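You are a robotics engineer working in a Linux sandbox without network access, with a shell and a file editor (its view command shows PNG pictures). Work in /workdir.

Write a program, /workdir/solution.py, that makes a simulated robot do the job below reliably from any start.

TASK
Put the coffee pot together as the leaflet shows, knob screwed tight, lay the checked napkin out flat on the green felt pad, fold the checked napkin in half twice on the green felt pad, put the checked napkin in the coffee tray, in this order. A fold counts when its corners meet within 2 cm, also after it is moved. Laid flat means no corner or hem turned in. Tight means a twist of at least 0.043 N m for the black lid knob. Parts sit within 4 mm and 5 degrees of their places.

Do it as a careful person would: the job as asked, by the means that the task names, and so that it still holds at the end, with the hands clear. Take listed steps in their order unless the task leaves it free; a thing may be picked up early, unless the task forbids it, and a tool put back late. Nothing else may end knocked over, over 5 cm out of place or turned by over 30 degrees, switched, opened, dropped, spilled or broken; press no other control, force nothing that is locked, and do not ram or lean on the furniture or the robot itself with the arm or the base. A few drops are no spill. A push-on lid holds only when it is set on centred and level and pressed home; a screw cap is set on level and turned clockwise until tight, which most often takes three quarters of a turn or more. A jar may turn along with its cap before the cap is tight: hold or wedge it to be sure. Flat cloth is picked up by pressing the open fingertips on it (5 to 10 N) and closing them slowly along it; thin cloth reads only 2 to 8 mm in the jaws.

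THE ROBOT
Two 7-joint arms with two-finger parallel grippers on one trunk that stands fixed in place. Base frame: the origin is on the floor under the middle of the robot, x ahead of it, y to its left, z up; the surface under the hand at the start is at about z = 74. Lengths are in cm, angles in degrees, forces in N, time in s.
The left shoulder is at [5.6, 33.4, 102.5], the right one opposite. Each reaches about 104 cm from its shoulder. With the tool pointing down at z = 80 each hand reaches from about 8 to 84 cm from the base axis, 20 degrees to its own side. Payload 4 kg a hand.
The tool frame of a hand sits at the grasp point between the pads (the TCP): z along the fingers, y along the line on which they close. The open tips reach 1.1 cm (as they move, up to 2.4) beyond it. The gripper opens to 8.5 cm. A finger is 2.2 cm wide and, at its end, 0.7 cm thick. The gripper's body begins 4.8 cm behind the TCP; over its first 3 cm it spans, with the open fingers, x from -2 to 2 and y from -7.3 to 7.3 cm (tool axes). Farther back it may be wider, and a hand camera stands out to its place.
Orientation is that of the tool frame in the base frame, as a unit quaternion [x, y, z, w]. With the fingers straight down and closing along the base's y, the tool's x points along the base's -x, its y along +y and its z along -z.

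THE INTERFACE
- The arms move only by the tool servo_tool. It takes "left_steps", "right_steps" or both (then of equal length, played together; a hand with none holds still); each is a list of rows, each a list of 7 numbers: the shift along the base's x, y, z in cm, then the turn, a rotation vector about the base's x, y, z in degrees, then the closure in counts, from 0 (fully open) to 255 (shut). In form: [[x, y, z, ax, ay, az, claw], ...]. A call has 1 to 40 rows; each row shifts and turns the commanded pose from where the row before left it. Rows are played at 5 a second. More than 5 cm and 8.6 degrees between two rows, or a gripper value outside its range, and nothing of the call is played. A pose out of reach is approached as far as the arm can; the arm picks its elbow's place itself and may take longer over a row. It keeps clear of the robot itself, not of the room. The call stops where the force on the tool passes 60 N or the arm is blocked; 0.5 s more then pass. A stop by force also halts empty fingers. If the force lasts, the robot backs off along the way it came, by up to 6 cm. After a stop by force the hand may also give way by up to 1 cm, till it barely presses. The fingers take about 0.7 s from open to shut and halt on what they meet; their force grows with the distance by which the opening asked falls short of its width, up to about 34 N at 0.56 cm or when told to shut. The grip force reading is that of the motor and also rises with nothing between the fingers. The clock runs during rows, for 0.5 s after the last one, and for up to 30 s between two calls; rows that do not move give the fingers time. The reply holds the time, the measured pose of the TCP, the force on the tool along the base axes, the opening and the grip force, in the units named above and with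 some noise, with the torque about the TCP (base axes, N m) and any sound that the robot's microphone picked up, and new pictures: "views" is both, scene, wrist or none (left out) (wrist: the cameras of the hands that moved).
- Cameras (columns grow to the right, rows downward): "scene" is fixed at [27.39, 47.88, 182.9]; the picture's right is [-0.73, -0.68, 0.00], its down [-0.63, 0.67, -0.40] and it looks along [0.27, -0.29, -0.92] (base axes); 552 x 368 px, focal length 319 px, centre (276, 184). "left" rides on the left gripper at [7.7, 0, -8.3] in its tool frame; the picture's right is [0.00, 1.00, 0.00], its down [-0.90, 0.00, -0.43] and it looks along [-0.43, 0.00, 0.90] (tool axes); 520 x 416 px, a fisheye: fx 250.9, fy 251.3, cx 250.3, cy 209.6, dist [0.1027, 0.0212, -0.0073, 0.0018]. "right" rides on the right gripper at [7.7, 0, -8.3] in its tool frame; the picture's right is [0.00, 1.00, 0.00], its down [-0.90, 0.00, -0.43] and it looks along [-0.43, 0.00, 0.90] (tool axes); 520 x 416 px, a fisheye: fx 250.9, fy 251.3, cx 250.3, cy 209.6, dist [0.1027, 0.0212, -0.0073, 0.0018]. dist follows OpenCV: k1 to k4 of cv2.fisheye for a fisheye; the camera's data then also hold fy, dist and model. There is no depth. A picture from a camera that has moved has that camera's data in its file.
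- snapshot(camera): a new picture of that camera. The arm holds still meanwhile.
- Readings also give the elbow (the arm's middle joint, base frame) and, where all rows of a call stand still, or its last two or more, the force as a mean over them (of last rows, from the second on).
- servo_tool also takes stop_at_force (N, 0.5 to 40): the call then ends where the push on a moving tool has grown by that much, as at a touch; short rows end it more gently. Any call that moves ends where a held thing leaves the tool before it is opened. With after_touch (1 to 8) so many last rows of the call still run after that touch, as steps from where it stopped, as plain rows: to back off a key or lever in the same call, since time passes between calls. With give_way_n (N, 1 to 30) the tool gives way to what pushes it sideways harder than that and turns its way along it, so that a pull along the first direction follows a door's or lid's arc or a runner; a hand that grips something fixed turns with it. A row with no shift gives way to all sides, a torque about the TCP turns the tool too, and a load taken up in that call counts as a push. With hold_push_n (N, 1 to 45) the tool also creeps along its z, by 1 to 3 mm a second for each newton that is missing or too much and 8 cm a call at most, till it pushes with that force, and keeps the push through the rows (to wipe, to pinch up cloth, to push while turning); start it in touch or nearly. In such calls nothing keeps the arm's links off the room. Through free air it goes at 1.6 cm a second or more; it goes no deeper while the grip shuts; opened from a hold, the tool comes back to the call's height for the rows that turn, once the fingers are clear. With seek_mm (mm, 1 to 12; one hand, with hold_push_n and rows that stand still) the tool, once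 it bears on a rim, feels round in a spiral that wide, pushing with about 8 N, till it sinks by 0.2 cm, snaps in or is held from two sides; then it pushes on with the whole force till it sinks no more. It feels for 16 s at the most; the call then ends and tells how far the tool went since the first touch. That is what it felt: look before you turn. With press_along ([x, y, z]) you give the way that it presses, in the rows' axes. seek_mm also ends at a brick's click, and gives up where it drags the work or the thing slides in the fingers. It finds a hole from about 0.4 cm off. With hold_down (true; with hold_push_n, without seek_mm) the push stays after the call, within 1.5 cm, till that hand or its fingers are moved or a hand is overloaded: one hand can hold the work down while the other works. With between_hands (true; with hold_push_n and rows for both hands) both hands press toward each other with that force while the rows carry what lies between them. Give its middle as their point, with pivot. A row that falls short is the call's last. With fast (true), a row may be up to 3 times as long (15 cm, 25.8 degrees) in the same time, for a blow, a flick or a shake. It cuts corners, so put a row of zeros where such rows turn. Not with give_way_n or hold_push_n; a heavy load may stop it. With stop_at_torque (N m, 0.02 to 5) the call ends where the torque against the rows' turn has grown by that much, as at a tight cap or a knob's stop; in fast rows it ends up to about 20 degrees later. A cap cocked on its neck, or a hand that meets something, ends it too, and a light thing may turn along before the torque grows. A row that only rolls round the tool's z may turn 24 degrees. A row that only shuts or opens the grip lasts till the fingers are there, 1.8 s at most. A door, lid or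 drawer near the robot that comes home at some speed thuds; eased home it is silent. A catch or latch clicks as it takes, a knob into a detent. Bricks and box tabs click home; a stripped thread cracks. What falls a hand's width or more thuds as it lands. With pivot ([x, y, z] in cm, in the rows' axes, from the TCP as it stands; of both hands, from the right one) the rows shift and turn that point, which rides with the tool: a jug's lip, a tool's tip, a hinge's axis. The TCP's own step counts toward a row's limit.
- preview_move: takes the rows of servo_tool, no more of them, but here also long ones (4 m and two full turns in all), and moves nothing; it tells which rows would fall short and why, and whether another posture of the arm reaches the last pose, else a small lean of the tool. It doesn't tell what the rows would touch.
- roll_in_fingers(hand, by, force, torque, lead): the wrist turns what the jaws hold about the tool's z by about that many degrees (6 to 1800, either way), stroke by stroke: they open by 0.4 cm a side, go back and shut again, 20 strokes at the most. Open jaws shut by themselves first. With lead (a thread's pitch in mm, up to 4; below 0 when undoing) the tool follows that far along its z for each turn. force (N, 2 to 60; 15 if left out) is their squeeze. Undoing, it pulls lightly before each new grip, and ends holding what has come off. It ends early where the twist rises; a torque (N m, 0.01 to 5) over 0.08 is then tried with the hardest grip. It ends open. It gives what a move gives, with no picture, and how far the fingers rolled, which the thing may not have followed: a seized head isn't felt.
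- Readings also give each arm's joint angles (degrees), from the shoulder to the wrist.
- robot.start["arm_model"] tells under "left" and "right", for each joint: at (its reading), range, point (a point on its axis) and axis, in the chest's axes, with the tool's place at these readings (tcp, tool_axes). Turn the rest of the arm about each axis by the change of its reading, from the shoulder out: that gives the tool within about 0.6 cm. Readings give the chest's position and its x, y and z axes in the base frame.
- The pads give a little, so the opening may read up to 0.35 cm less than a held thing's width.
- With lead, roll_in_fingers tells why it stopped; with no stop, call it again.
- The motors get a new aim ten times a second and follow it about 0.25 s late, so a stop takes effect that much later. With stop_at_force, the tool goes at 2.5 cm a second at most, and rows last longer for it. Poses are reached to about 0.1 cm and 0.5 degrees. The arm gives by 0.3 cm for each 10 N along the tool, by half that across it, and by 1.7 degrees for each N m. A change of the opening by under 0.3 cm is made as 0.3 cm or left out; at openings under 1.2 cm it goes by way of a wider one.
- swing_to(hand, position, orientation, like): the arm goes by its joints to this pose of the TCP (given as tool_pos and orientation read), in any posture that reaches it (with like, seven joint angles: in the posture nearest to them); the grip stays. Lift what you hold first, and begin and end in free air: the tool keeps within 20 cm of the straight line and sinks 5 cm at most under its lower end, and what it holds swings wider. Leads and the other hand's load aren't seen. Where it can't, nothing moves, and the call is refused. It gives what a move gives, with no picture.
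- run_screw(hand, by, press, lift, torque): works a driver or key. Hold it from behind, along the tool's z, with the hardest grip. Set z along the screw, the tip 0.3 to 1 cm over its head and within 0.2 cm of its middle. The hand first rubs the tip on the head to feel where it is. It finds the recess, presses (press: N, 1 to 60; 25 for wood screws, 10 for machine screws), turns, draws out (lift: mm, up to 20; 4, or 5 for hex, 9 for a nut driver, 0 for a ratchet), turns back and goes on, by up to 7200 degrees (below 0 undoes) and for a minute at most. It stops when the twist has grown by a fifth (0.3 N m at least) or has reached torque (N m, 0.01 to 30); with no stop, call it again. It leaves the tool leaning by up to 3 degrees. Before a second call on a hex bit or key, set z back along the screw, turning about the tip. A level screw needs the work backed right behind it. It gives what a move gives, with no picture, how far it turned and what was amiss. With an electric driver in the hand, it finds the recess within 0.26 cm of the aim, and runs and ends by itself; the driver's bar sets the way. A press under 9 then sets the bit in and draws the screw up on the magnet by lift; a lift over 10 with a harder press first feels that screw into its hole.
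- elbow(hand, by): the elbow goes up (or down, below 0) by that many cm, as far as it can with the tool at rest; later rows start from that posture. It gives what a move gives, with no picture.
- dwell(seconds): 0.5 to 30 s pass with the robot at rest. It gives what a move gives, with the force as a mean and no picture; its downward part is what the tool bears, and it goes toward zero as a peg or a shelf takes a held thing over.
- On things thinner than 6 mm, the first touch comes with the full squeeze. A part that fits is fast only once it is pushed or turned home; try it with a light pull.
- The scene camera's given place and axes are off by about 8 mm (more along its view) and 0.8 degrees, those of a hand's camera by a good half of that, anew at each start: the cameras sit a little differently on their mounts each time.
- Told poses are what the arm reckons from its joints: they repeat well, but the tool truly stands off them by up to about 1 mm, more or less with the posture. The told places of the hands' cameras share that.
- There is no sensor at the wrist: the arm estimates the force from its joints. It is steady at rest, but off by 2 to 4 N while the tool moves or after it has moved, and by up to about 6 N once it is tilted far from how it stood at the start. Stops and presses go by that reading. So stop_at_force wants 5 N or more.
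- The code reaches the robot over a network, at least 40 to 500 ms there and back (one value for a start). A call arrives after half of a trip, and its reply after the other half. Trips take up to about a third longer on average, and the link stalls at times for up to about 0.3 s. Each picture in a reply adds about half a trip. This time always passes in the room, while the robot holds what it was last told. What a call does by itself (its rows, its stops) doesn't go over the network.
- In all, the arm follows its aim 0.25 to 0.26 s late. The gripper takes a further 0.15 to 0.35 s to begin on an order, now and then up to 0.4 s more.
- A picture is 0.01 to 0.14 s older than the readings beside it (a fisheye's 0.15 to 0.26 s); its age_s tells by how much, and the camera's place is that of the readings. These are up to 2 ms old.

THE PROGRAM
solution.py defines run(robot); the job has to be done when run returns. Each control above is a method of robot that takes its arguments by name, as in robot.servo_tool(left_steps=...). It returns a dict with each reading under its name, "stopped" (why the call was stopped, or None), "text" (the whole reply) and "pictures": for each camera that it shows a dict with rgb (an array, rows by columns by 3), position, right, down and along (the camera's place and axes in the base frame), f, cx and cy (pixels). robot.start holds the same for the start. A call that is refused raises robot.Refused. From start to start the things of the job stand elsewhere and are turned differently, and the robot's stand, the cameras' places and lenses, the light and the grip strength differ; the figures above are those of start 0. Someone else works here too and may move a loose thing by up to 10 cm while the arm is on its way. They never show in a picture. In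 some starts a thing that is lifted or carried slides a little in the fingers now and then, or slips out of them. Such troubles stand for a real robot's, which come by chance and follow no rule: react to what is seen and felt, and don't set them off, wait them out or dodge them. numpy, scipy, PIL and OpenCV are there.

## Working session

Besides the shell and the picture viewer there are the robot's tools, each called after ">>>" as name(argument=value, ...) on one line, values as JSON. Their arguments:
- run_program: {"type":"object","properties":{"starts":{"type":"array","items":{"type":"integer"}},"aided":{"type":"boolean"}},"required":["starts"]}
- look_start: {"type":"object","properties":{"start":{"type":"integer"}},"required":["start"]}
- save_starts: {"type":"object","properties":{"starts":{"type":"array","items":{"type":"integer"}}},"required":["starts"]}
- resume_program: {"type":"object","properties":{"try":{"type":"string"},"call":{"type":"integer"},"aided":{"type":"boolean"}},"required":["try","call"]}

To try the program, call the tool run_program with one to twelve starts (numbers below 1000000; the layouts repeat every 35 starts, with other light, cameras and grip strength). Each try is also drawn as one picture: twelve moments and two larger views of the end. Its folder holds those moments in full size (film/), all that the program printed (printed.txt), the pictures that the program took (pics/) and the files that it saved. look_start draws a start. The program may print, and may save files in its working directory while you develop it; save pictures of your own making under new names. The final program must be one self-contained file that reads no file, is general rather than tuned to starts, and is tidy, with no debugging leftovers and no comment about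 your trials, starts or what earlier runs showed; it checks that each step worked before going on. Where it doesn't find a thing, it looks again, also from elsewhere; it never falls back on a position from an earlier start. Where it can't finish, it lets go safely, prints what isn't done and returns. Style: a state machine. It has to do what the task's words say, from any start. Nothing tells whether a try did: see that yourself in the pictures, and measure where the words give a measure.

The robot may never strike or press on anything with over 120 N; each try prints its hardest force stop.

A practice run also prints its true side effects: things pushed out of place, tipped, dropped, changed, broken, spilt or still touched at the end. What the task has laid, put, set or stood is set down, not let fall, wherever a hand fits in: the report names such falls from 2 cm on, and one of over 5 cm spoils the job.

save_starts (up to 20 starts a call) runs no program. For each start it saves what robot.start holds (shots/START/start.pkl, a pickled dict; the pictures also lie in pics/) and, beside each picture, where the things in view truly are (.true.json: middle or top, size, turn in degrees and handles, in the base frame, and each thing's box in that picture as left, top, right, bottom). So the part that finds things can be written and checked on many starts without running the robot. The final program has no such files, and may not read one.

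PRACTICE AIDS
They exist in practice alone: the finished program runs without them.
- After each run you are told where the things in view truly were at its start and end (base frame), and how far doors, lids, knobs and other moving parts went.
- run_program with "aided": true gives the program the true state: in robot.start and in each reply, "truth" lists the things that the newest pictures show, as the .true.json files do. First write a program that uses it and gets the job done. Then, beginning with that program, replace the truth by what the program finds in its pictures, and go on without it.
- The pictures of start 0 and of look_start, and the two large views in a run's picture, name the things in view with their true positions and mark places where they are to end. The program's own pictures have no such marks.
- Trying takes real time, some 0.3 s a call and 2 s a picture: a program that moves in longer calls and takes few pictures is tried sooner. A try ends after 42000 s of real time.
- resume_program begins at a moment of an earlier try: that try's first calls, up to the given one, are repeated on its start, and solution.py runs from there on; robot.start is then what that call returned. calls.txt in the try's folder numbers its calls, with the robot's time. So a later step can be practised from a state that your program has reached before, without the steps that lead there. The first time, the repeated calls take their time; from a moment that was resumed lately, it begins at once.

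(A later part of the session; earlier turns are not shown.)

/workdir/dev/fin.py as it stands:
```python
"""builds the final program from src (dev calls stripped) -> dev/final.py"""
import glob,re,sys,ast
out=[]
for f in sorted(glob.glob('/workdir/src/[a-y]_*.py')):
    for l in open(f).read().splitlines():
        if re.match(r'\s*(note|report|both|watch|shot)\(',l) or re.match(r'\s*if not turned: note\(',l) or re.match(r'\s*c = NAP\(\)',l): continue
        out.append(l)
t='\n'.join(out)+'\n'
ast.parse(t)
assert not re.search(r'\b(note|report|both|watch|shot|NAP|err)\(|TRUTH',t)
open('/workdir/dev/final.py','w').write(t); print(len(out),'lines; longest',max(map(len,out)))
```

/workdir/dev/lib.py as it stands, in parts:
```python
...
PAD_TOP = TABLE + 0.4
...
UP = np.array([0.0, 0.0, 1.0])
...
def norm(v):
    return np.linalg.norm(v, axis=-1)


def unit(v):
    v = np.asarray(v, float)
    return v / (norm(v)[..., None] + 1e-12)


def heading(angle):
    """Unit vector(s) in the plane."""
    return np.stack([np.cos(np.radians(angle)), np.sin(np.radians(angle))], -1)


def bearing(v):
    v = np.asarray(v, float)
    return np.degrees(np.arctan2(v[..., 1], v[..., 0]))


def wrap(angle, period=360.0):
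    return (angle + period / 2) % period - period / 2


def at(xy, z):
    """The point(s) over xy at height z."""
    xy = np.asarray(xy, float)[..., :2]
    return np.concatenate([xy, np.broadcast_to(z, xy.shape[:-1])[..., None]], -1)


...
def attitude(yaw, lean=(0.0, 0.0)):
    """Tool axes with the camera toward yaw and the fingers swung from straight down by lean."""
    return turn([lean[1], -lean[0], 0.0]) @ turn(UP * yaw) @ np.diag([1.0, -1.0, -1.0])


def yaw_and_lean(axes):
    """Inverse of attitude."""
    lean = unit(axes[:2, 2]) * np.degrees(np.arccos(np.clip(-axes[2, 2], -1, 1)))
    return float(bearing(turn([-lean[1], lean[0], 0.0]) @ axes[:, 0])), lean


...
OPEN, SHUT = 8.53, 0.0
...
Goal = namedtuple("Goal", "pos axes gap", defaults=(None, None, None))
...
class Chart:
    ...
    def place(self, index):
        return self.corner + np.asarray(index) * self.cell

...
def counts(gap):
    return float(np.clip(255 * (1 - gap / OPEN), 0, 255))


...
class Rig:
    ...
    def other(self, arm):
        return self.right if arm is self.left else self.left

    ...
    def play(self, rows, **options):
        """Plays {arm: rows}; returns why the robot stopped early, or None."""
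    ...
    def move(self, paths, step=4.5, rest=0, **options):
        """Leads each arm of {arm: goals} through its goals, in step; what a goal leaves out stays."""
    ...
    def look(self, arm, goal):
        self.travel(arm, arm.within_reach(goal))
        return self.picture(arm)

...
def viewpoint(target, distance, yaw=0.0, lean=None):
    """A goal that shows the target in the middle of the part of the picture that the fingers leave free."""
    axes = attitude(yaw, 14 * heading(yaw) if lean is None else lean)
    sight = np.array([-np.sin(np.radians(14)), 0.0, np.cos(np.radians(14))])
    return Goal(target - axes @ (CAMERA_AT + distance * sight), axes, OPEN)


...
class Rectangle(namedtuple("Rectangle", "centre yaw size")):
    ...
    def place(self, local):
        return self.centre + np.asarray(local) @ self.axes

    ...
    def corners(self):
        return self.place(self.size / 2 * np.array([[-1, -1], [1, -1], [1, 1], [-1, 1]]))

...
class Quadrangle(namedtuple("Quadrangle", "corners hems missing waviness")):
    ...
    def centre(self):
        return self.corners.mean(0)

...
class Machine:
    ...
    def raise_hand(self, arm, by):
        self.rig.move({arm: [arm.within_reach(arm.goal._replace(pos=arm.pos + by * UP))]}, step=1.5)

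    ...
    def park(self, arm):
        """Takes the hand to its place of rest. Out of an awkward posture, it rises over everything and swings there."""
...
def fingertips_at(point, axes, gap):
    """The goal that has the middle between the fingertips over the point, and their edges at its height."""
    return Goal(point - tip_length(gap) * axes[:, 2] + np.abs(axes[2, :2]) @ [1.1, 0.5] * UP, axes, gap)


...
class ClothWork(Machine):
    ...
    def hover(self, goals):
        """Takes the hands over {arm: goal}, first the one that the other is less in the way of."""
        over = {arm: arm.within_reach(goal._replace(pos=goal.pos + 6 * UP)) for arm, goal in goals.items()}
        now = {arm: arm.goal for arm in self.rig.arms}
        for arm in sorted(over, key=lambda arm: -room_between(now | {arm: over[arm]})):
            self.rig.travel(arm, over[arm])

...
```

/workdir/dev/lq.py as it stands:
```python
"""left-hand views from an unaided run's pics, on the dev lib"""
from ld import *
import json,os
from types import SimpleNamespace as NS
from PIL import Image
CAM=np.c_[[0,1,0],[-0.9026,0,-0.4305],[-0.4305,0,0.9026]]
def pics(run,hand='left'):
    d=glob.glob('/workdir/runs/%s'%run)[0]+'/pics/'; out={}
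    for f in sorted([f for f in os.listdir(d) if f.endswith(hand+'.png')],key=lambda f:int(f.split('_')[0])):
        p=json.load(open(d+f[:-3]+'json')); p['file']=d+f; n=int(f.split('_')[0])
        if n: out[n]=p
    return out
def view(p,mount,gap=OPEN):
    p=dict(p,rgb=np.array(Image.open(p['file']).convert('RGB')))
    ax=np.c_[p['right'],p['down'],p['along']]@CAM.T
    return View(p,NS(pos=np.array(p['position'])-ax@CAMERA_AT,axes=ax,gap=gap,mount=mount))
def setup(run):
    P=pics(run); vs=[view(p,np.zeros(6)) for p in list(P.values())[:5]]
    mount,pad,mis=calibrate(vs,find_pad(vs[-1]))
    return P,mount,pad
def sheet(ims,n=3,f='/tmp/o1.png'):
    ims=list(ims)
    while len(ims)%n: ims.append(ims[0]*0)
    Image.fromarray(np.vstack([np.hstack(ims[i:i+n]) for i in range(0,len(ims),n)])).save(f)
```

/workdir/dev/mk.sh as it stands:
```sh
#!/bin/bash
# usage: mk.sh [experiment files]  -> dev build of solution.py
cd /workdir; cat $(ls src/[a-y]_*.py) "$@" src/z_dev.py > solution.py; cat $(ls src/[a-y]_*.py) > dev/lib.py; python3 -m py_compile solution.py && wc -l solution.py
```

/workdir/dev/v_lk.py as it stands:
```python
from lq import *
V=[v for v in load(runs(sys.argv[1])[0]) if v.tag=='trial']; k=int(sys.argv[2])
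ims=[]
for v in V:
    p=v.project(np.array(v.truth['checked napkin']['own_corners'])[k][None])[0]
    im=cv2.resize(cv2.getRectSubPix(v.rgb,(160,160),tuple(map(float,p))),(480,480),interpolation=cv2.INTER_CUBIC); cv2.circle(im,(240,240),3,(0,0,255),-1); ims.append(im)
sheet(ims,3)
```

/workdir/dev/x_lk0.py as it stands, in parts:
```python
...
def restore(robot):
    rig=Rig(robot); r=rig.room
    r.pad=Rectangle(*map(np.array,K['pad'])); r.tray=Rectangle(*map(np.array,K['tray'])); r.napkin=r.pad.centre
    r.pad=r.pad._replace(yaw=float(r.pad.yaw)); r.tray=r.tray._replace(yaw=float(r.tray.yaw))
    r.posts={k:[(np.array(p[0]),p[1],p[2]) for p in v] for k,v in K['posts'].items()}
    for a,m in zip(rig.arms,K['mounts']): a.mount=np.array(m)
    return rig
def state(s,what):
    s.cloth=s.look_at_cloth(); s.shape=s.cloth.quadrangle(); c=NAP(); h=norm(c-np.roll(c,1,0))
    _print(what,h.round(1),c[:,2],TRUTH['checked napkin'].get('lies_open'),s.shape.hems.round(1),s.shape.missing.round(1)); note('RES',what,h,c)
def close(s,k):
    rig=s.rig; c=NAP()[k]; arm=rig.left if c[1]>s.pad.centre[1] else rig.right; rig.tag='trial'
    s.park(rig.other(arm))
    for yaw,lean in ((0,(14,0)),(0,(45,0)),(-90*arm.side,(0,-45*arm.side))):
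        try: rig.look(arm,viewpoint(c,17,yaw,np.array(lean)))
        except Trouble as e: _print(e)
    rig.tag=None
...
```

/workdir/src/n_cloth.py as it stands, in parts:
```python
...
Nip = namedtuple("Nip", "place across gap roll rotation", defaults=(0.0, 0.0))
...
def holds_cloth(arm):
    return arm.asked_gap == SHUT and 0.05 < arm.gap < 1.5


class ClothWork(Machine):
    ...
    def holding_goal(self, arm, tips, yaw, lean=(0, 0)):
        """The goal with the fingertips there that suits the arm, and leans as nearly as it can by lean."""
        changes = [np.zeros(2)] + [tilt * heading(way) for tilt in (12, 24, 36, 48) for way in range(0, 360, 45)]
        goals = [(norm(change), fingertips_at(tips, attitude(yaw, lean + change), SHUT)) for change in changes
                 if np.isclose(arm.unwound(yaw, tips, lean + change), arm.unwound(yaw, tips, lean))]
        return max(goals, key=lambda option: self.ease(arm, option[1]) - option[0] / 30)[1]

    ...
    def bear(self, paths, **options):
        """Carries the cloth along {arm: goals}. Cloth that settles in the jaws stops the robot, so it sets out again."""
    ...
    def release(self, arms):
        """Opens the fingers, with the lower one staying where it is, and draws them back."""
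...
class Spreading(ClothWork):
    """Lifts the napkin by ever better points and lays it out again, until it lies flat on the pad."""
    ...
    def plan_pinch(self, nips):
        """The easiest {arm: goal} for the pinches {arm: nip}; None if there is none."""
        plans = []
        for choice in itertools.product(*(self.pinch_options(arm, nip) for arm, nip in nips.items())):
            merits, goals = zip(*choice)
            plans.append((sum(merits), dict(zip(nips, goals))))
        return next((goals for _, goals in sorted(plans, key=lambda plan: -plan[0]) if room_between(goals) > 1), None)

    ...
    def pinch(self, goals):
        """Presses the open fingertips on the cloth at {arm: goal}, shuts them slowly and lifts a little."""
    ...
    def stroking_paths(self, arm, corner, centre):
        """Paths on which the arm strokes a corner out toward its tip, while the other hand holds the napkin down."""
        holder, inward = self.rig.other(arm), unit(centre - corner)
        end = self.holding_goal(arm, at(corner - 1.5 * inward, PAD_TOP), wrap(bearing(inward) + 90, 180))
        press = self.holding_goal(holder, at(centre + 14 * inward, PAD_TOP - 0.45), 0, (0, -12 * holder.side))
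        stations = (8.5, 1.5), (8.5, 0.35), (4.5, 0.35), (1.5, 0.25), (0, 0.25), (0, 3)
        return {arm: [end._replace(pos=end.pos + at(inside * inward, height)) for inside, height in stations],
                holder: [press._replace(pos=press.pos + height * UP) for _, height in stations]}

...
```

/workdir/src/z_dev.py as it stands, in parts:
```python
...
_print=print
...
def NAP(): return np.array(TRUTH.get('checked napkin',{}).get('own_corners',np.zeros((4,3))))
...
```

View /workdir/runs/130_start359/film.png

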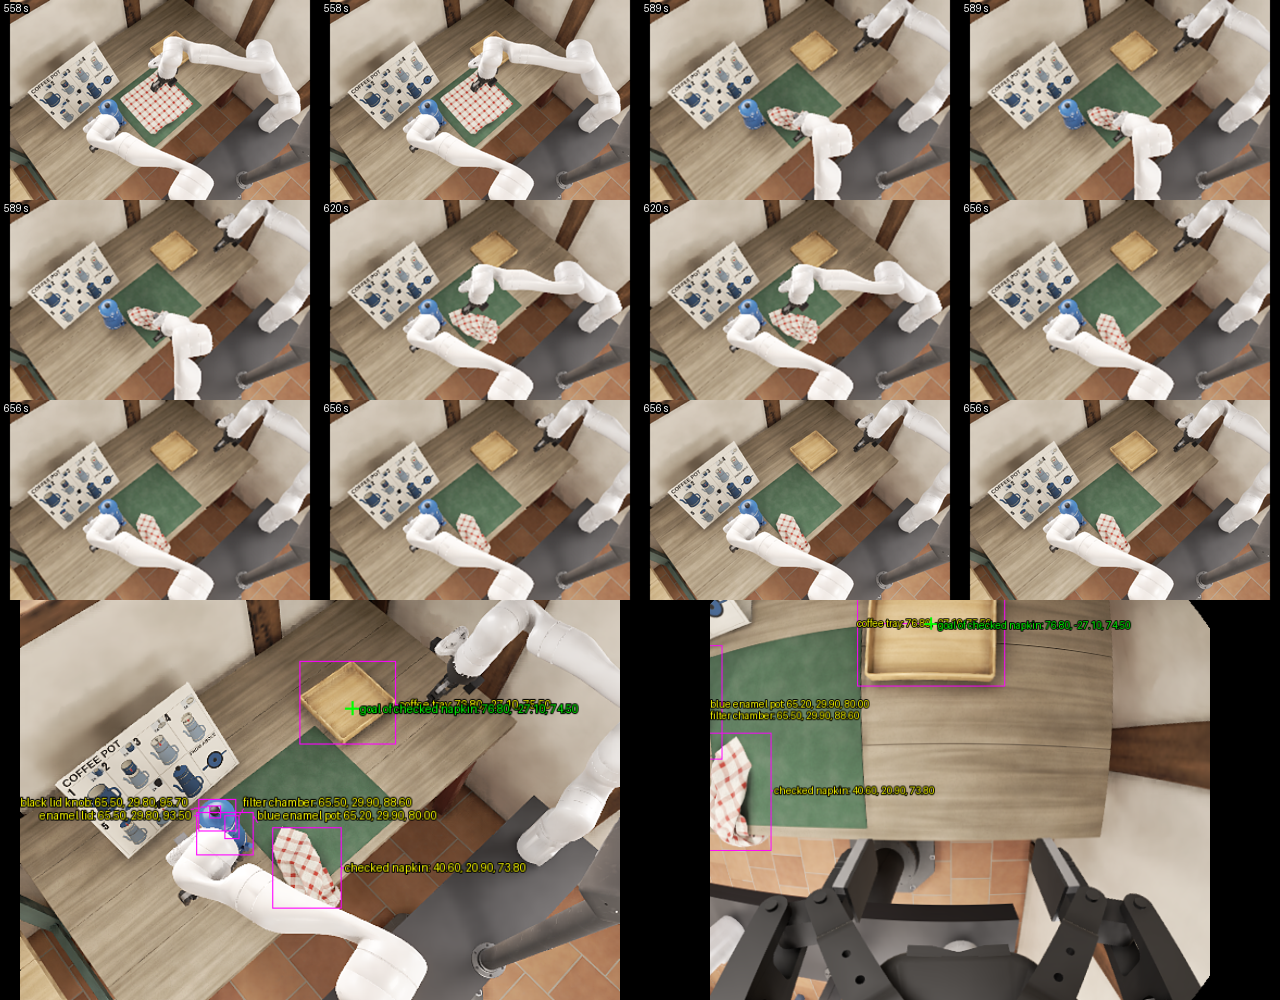

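View /tmp/o1.png

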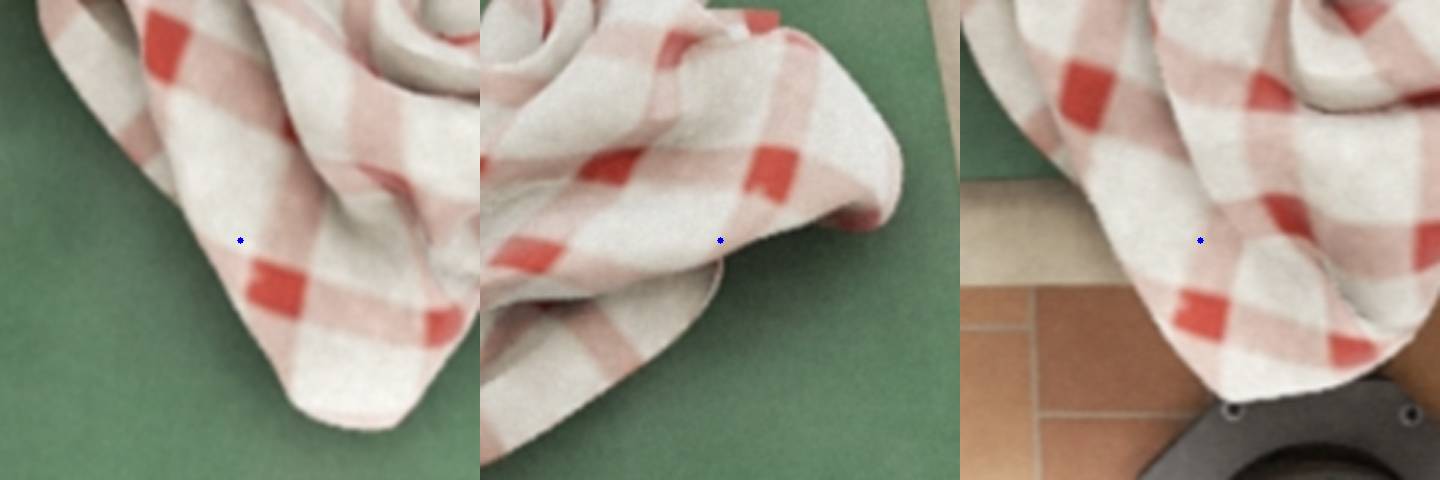

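```bash
cd /workdir; sed -i 's/PAD_TOP - 0.45), 0, (0, -12/PAD_TOP - 0.2), 0, (0, -12/' src/n_cloth.py; grep -n "14 \* inward" src/n_cloth.py; cat >> dev/x_lk0.py <<'E'
def wipe(s,k,j,step=0.3):
    rig=s.rig; sh=s.shape; arm=rig.left if sh.corners[k][1]>sh.corners[j][1] else rig.right; holder=rig.other(arm)
    inward=bearing(sh.centre-sh.corners[k]); hin=bearing(sh.centre-sh.corners[j])
    nips={arm:Nip(sh.corners[k]+(sh.missing[k]+1.6)*heading(inward),inward,4.6,2.5),holder:Nip(sh.corners[j]+7*heading(hin),hin,6)}
    goals=s.plan_pinch(nips); s.pinch(goals)
    s.bear({a:[Goal(a.pos+6*UP)] for a in goals})
    away=at(unit((arm.pos-holder.pos)[:2]),0); out=[]
    for n in range(16):
        st=rig.move({arm:[Goal(arm.pos+0.6*away)],holder:[Goal(holder.pos-0.6*away)]},step=step/2)
        out.append('%.0f:%.0f/%.2f/%.2f'%(norm(arm.pos-holder.pos),norm(arm.force-holder.force)/2,arm.gap,holder.gap))
        if not (holds_cloth(arm) and holds_cloth(holder)): break
    _print(' '.join(out))
    h=holder if holds_cloth(holder) else arm
    s.park(rig.other(h))
    yaw=yaw_and_lean(h.axes)[0]; end=at(s.pad.centre+[-3,10*h.side],PAD_TOP+1)
    s.bear({h:[s.holding_goal(h,p,yaw) for p in (at(h.pos,PAD_TOP+32),end+[0,-22*h.side,30],end)]},step=3.5); s.release([h])
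E
cat dev/x_lk0.py - > dev/x_lk.py <<'E'
def run(robot):
    s=Spreading(restore(robot)); state(s,'start')
    wipe(s,3,0); state(s,'wiped'); close(s,1)
    s.patience=5; _print(s.run()); state(s,'end')
E
dev/mk.sh dev/x_lk.py
```

```text
230:        press = self.holding_goal(holder, at(centre + 14 * inward, PAD_TOP - 0.2), 0, (0, -12 * holder.side))
2362 solution.py
```

>>> resume_program(try="127_start359", call=221, aided=true)

```text
start 359: the program ran to its end; ended at 894 s after 118 calls; force stops 0; side effects: none; picture: runs/131_start359/film.png
truly, at the start (base frame, cm): blue enamel pot middle [65.2, 29.8, 80.0], turned 15.0 degrees; filter chamber middle [67.0, 51.6, 78.0], turned 1.0 degrees; coffee tamper middle [55.9, 44.4, 76.7], turned -82.0 degrees; water sieve middle [53.6, 57.3, 74.9], turned 31.0 degrees; enamel lid middle [43.4, 31.3, 75.5], turned -128.0 degrees; black lid knob middle [47.9, 42.5, 75.1], turned -133.0 degrees; checked napkin middle [49.0, -24.4, 76.2], its own corners [[44.4, -15.5, 74.1], [39.8, -23.6, 75.0], [56.9, -28.3, 74.5], [50.9, -19.0, 74.2]], 18% lying open; green felt pad top [58.0, 5.3, 74.4], turned -90.0 degrees; coffee tray top [76.8, -27.1, 74.5], turned -92.0 degrees
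truly, at the end (base frame, cm): blue enamel pot middle [65.2, 29.9, 80.0], turned 15.0 degrees; filter chamber middle [65.5, 29.9, 88.6], turned -21.0 degrees; water sieve middle [65.6, 29.9, 91.9], turned -63.0 degrees; enamel lid middle [65.5, 29.8, 93.5], turned 25.0 degrees; black lid knob middle [65.5, 29.8, 95.7], turned 134.0 degrees; checked napkin middle [58.9, 5.1, 74.6], its own corners [[72.8, -9.4, 75.9], [44.7, -9.1, 76.0], [43.8, 20.7, 74.8], [72.7, 18.3, 75.3]], 95% lying open; green felt pad top [58.0, 5.3, 74.4], turned -90.0 degrees; coffee tray top [76.8, -27.1, 74.5], turned -92.0 degrees
start [31.1 28.4 28.6 30.4] [74.5 76.6 75.7 74.9] 0.96 [31.1 31.6 29.8 30.5] [0.2 0.7 0.4 1. ]
24:10/0.18/0.18 25:15/0.18/0.18 25:22/0.18/0.18 25:29/0.22/0.18 26:33/0.22/0.18 26:39/0.30/0.18 26:41/0.33/0.22 25:10/0.18/0.15 26:16/0.18/0.15 26:23/0.18/0.15 26:31/0.22/0.15 27:38/0.30/0.18 27:43/0.37/0.18 34:1/0.18/0.00
wiped [15.7 24.2 19.  10.5] [74.5 76.  74.5 74.5] 0.34 [15.6 26.8 15.2 25.5] [2.1 2.  1.5 9.9]
no clear way for the left hand
no clear way for the left hand
False
end [27.7 28.1 29.8 29. ] [75.9 76.  74.8 75.3] 0.95 [30.6 30.9 31.  29.4] [0.2 1.3 1.1 0.6]
```

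```bash
cd /workdir/dev; python3 v_lk.py 131_start359 1; grep -h "CLOTH\|PRINT" ../runs/131_start359/log.txt | sed 's/  */ /g' | cut -c1-200
```

```text
[641|258] CLOTH area 363.67 open 0.34 [17.06 25.49 18.91 23.34] [1.66 1.41 2.33 9.56] 7.98 [[61.4, -8.6, 74.5], [51.6, 13.5, 76.0], [58.9, -4.0, 74.5], [54.0, 5.3, 74.5]]
[688|405] CLOTH area 815.65 open 0.78 [30.47 31.62 29.82 29.22] [ 0.35 0.5 10.1 0.97] 8.78 [[74.6, -9.4, 74.5], [65.9, 16.0, 75.5], [54.9, 22.7, 74.5], [44.8, -2.0, 74.5]]
[736|530] CLOTH area 993.31 open 0.95 [30.99 31.5 31.15 29.06] [0.75 1.59 1.06 0.55] 0.80 [[71.9, -8.9, 76.3], [44.2, -8.7, 76.5], [42.5, 20.2, 74.9], [72.1, 18.6, 75.5]]
[788|661] CLOTH area 984.87 open 0.95 [30.49 31.37 31.13 29.2 ] [0.87 0.27 1.61 0.63] 0.86 [[73.2, -10.8, 76.1], [44.9, -7.9, 76.5], [44.5, 21.0, 74.9], [73.5, 17.5, 75.4]]
[835|789] CLOTH area 987.10 open 0.96 [30.48 29.38 31.24 30.86] [0.34 0.04 0.88 0.86] 0.88 [[44.4, -13.5, 74.5], [73.8, -11.3, 74.7], [74.4, 18.3, 74.5], [43.6, 16.7, 74.5]]
```

```bash
cd /workdir; cat >> dev/x_lk0.py <<'E'
def peek(s,k,what):
    rig=s.rig; c=NAP()[k]; arm=rig.left if c[1]>s.pad.centre[1] else rig.right; rig.tag='trial'
    rig.look(arm,viewpoint(c,19,0,np.array([14,0]))); rig.tag=None; c=NAP()
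    _print(what,norm(c[k]-c[[k-1,(k+1)%4,k-2]]).round(1),c[k])
def press(s,place,force,yaw=0,twist=0):
    rig=s.rig; arm=rig.left if place[1]>s.pad.centre[1] else rig.right
    goal=fingertips_at(at(place,PAD_TOP+0.4),attitude(yaw),SHUT)
    s.hover({arm:goal}); rig.move({arm:[goal]},step=1)
    rig.play({arm:[[0.0]*6+[255.]]*6},hold_push_n=force); s.raise_hand(arm,6)
def splay(s,place,way,g0=0.,g1=4.,force=10):
    rig=s.rig; arm=rig.left if place[1]>s.pad.centre[1] else rig.right
    goal=fingertips_at(at(place,PAD_TOP+0.3),attitude(wrap(way+90,180)),g0)
    s.hover({arm:goal}); rig.move({arm:[goal]},step=1)
    rig.play({arm:[[0.0]*6+[counts(g0)]]*3+[[0.,0.,-.001,0.,0.,0.,counts(g)] for g in np.linspace(g0,g1,7)[1:]]+[[0.0]*6+[counts(g1)]]*4},hold_push_n=force)
    _print('splay',arm.gap,arm.force)
    rig.move({arm:[Goal(arm.pos+.6*UP)]},step=.1); s.raise_hand(arm,6)
E
cat dev/x_lk0.py - > dev/x_lk.py <<'E'
def run(robot):
    s=Spreading(restore(robot)); state(s,'start'); s.park(s.rig.right); peek(s,1,'start')
    for d in ((0,-1),(0,0.5),(0.3,-3)):
        press(s,NAP()[1][:2]+d,35,90); peek(s,1,'press')
    for d,way in (((0,-1),90),((0.3,-.5),135),((0.5,-2),180),((0.5,-4),180),((0,-2),90)):
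        splay(s,NAP()[1][:2]+d,way); peek(s,1,'splay')
E
dev/mk.sh dev/x_lk.py
```

```text
2380 solution.py
```

>>> resume_program(try="127_start359", call=221, aided=true)

```text
start 359: the program ran to its end; ended at 703 s after 58 calls; force stops 0; side effects: none; picture: runs/132_start359/film.png
truly, at the start (base frame, cm): blue enamel pot middle [65.2, 29.8, 80.0], turned 15.0 degrees; filter chamber middle [67.0, 51.6, 78.0], turned 1.0 degrees; coffee tamper middle [55.9, 44.4, 76.7], turned -82.0 degrees; water sieve middle [53.6, 57.3, 74.9], turned 31.0 degrees; enamel lid middle [43.4, 31.3, 75.5], turned -128.0 degrees; black lid knob middle [47.9, 42.5, 75.1], turned -133.0 degrees; checked napkin middle [49.0, -24.4, 76.2], its own corners [[44.4, -15.5, 74.1], [39.8, -23.6, 75.0], [56.9, -28.3, 74.5], [50.9, -19.0, 74.2]], 18% lying open; green felt pad top [58.0, 5.3, 74.4], turned -90.0 degrees; coffee tray top [76.8, -27.1, 74.5], turned -92.0 degrees
truly, at the end (base frame, cm): blue enamel pot middle [65.2, 29.9, 80.0], turned 15.0 degrees; filter chamber middle [65.5, 29.9, 88.6], turned -21.0 degrees; enamel lid middle [65.5, 29.8, 93.5], turned 25.0 degrees; black lid knob middle [65.5, 29.8, 95.7], turned 134.0 degrees; checked napkin middle [55.4, 4.4, 74.5], its own corners [[42.2, -12.4, 74.5], [40.9, 15.9, 75.3], [68.2, 21.8, 74.5], [72.9, -8.6, 74.9]], 94% lying open; green felt pad top [58.0, 5.3, 74.4], turned -90.0 degrees; coffee tray top [76.8, -27.1, 74.5], turned -92.0 degrees; coffee tray middle [76.8, -27.1, 75.5], turned -92.0 degrees
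start [31.1 28.4 28.6 30.4] [74.5 76.6 75.7 74.9] 0.96 [31.1 31.6 29.8 30.5] [0.2 0.7 0.4 1. ]
start [28.4 28.6 40.9] [44.5 17.5 76.6]
press [28.6 28.2 40.8] [44.8 17.7 75.7]
press [28.7 28.2 40.8] [44.9 17.8 75.5]
press [28.7 28.1 40.7] [45.  17.8 75.6]
splay 3.92 [-0.2  0.9 10.6]
splay [28.7 28.4 41. ] [44.6 17.8 76. ]
splay 4.11 [ 1.1 -0.4 10.2]
splay [27.9 28.3 40.3] [44.8 17.  75.2]
splay 3.96 [1.7 1.9 8.1]
splay [28.9 28.6 40.8] [42.7 16.9 75.3]
splay 4.07 [1.8 0.6 9.3]
splay [29.1 28.6 41. ] [40.7 16.7 75.3]
splay 4.11 [-0.5  0.  10. ]
splay [28.3 27.9 40.3] [40.9 15.9 75.3]
```

```bash
cd /workdir/dev; python3 v_lk.py 132_start359 1
```

```text
(no output)
```

View /tmp/o1.png

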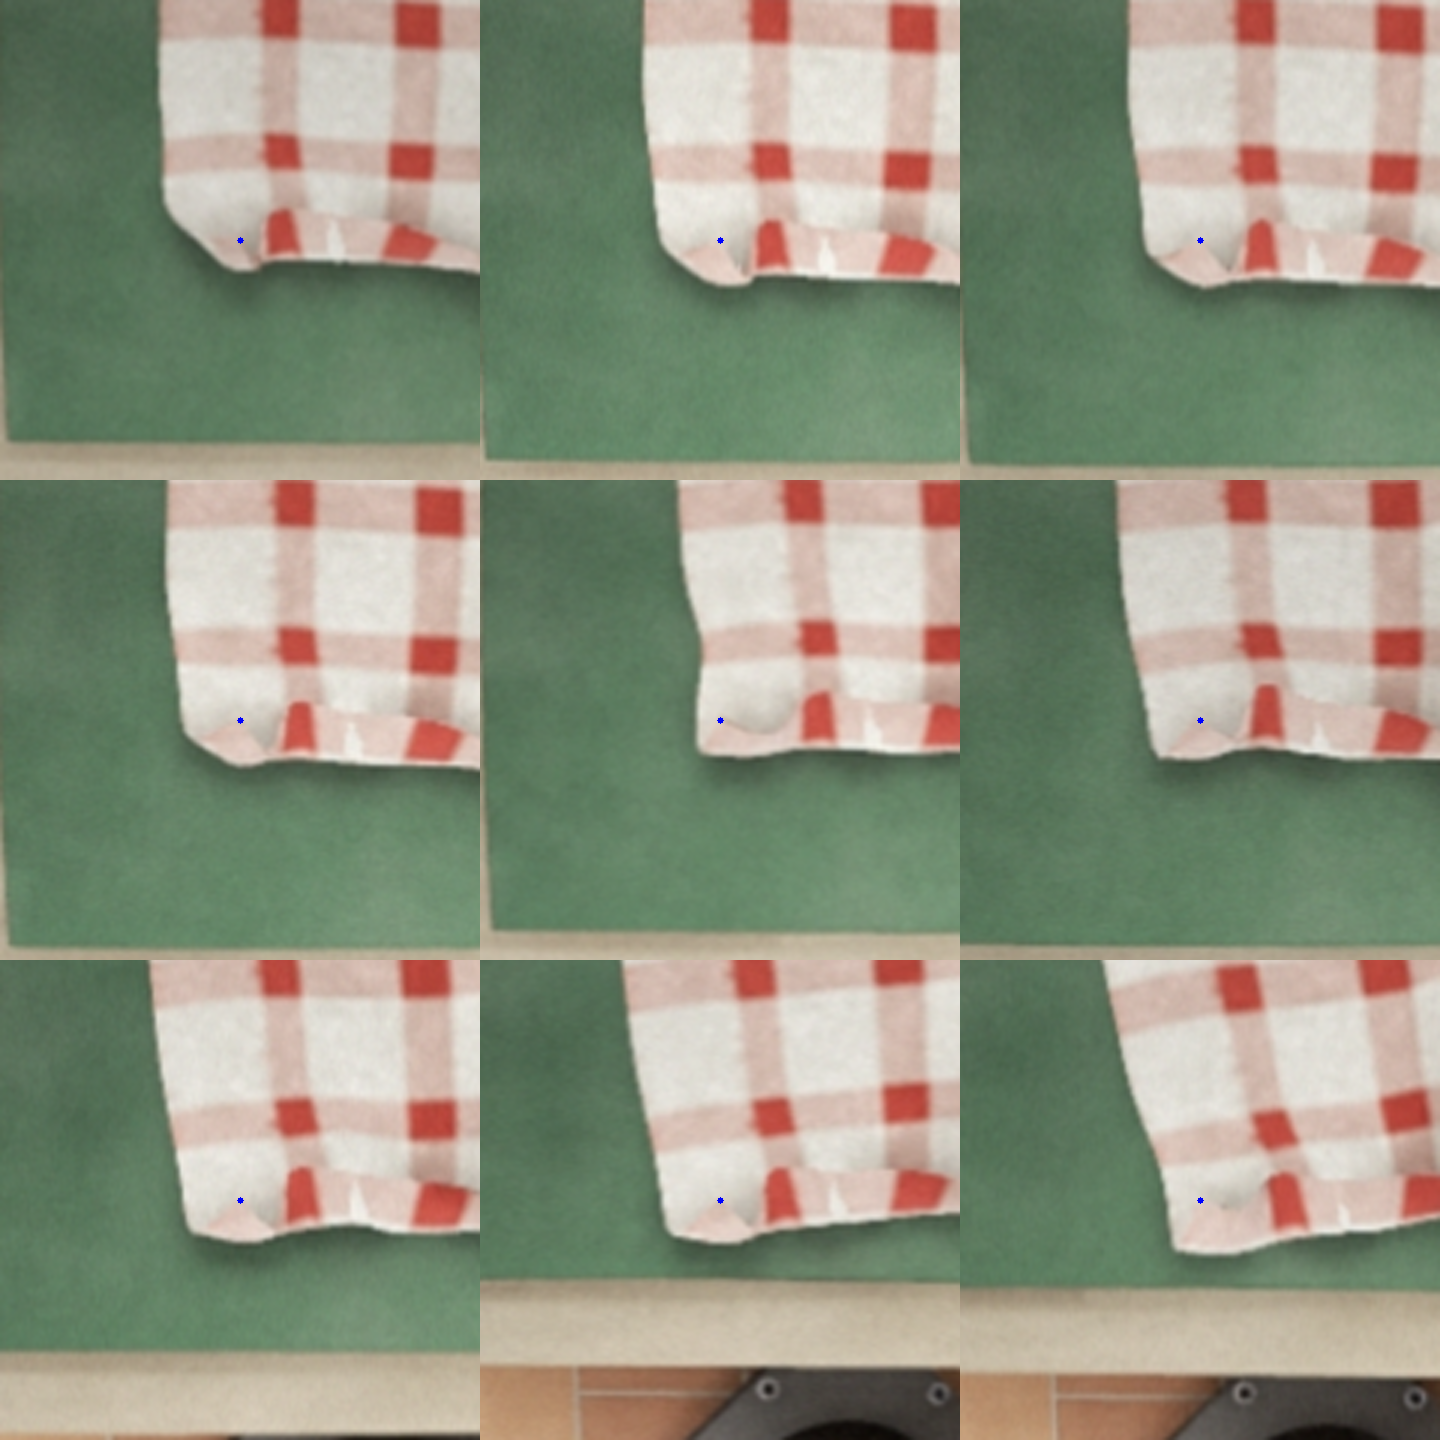

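```bash
cd /workdir; cat >> dev/x_lk0.py <<'E'
def worry(s,place,way,gap=4.6,roll=0):
    rig=s.rig; arm=rig.left if place[1]>s.pad.centre[1] else rig.right
    goals=s.plan_pinch({arm:Nip(place,way,gap,roll)})
    try: s.pinch(goals)
    except Trouble as e: _print(e)
    g=arm.gap; rig.move({arm:[Goal(arm.pos-2*UP)]},step=1); s.release([arm]); return g
E
cat dev/x_lk0.py - > dev/x_lk.py <<'E'
def run(robot):
    s=Spreading(restore(robot)); state(s,'start'); s.park(s.rig.right); peek(s,1,'start')
    for d,way in (((0,-4),90),((0,-4),0),((0.5,-4),45),((0.5,-4),135),((1.5,-4),0),((0,-5.5),90),((0,-2.5),90),((-1,-4),0)):
        g=worry(s,NAP()[1][:2]+d,way); peek(s,1,'pinch %.2f'%g)
E
dev/mk.sh dev/x_lk.py
```

```text
2384 solution.py
```

>>> resume_program(try="127_start359", call=221, aided=true)

```text
start 359: the program ran to its end; ended at 730 s after 77 calls; force stops 0; side effects: none; picture: runs/133_start359/film.png
truly, at the start (base frame, cm): blue enamel pot middle [65.2, 29.8, 80.0], turned 15.0 degrees; filter chamber middle [67.0, 51.6, 78.0], turned 1.0 degrees; coffee tamper middle [55.9, 44.4, 76.7], turned -82.0 degrees; water sieve middle [53.6, 57.3, 74.9], turned 31.0 degrees; enamel lid middle [43.4, 31.3, 75.5], turned -128.0 degrees; black lid knob middle [47.9, 42.5, 75.1], turned -133.0 degrees; checked napkin middle [49.0, -24.4, 76.2], its own corners [[44.4, -15.5, 74.1], [39.8, -23.6, 75.0], [56.9, -28.3, 74.5], [50.9, -19.0, 74.2]], 18% lying open; green felt pad top [58.0, 5.3, 74.4], turned -90.0 degrees; coffee tray top [76.8, -27.1, 74.5], turned -92.0 degrees
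truly, at the end (base frame, cm): blue enamel pot middle [65.2, 29.9, 80.0], turned 15.0 degrees; filter chamber middle [65.5, 29.9, 88.6], turned -21.0 degrees; enamel lid middle [65.5, 29.8, 93.5], turned 25.0 degrees; black lid knob middle [65.5, 29.8, 95.7], turned 134.0 degrees; checked napkin middle [51.4, 9.7, 74.7], its own corners [[34.5, -1.4, 74.0], [44.3, 20.1, 75.2], [65.8, 24.3, 74.5], [65.2, -6.1, 74.9]], 80% lying open; green felt pad top [58.0, 5.3, 74.4], turned -90.0 degrees; coffee tray top [76.8, -27.1, 74.5], turned -92.0 degrees; coffee tray middle [76.8, -27.1, 75.5], turned -92.0 degrees
start [31.1 28.4 28.6 30.4] [74.5 76.6 75.7 74.9] 0.96 [31.1 31.6 29.8 30.5] [0.2 0.7 0.4 1. ]
start [28.4 28.6 40.9] [44.5 17.5 76.6]
the fingers do not hold the cloth
pinch 0.00 [28.7 28.  40.7] [44.6 18.2 76.4]
pinch 0.18 [27.9 28.3 40.4] [42.7 18.  76.6]
pinch 0.22 [25.9 28.  39.6] [41.4 17.5 76.6]
pinch 0.41 [25.4 25.6 36.5] [43.2 17.9 76.2]
pinch 0.18 [24.4 25.3 36.6] [42.1 19.  76. ]
pinch 0.22 [23.9 23.5 35.1] [43.7 19.2 75.4]
pinch 0.30 [22.2 23.  33.1] [44.3 18.4 74.5]
the fingers do not hold the cloth
pinch 0.00 [23.7 21.9 33.5] [44.3 20.1 75.2]
```

```bash
cd /workdir/dev; python3 v_lk.py 133_start359 1
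```

```text
(no output)
```

View /tmp/o1.png

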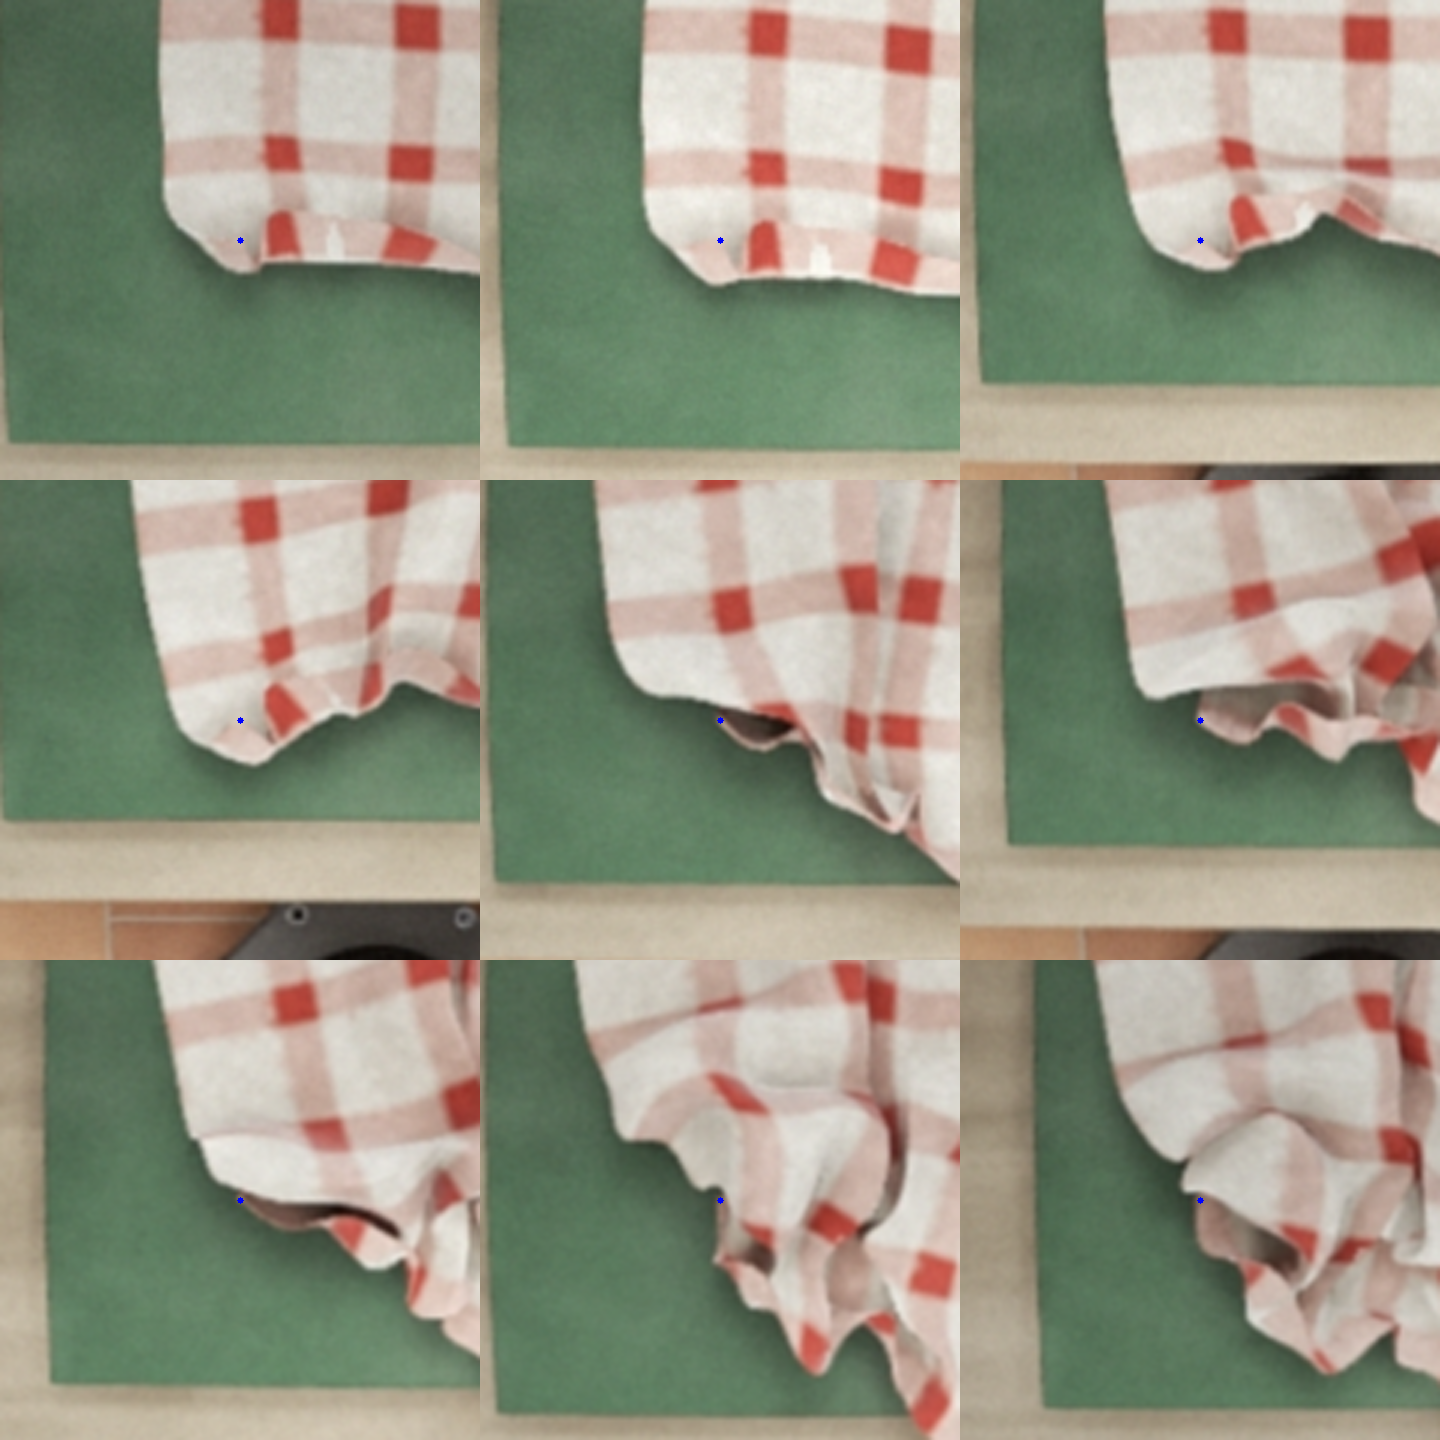

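```bash
cd /workdir && python3 dev/fin.py && cp dev/final.py solution.py && wc -l solution.py && ls src dev | head -150
```

```text
2200 lines; longest 143
2200 solution.py
dev:
base0.py
cam0.py
cs.sh
e1.py
e10.py
e11.py
e12.py
e13.py
e2.py
e3.py
e4.py
e5.py
e6.py
e7.py
e8.py
e9.py
ed.py
ev.py
fin.py
final.py
kin.py
l2.sh
last.sh
ld.py
lg.sh
lib.py
lib_old.py
lp.py
lq.py
mk.sh
mont.py
mounts.pkl
o.png
o1.png
o2.png
o_fold_hang.py
orth.py
q.sh
res.sh
rng.sh
show.sh
src_bak1
src_bak10
src_bak11
src_bak12
src_bak13
src_bak14
src_bak2
src_bak3
src_bak4
src_bak5
src_bak6
src_bak7
src_bak8
src_bak9
src_stretch
t_22.py
t_22b.py
t_27.py
t_31.py
t_31b.py
t_all.py
t_ar.py
t_as.py
t_b.py
t_c.py
t_c1.py
t_cal.py
t_ck.py
t_ck10.py
t_ck11.py
t_ck2.py
t_ck3.py
t_ck4.py
t_ck5.py
t_ck6.py
t_ck7.py
t_ck8.py
t_ck9.py
t_close.py
t_corner.py
t_cr.py
t_curl.py
t_dent.py
t_dent2.py
t_dent3.py
t_dent4.py
t_edge.py
t_f.py
t_f1.py
t_f2.py
t_f3.py
t_fl.py
t_fo.py
t_ft.py
t_ft2.py
t_gd.py
t_heap.py
t_held.py
t_hem.py
t_hm.py
t_hv.py
t_hz.py
t_in.py
t_ins.py
t_ins2.py
t_ir.py
t_k22.py
t_kn.py
t_lat.py
t_lat2.py
t_lat3.py
t_leaf.py
t_lf.py
t_ln.py
t_lo.py
t_ly.py
t_m.py
t_mc.py
t_mg.py
t_mv.py
t_off.py
t_one.py
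t_p2.py
t_p3.py
t_p4.py
t_p5.py
t_p6.py
t_p7.py
t_parts.py
t_pat.py
t_pd.py
t_pf.py
t_pinch.py
t_pk.py
t_plan.py
t_ps.py
t_quad.py
t_rm.py
t_rm2.py
t_rp.py
t_s5.py
t_sag.py
t_seq.py
t_sh.py
t_side.py
t_sl.py
t_sm.py
t_sm2.py
```

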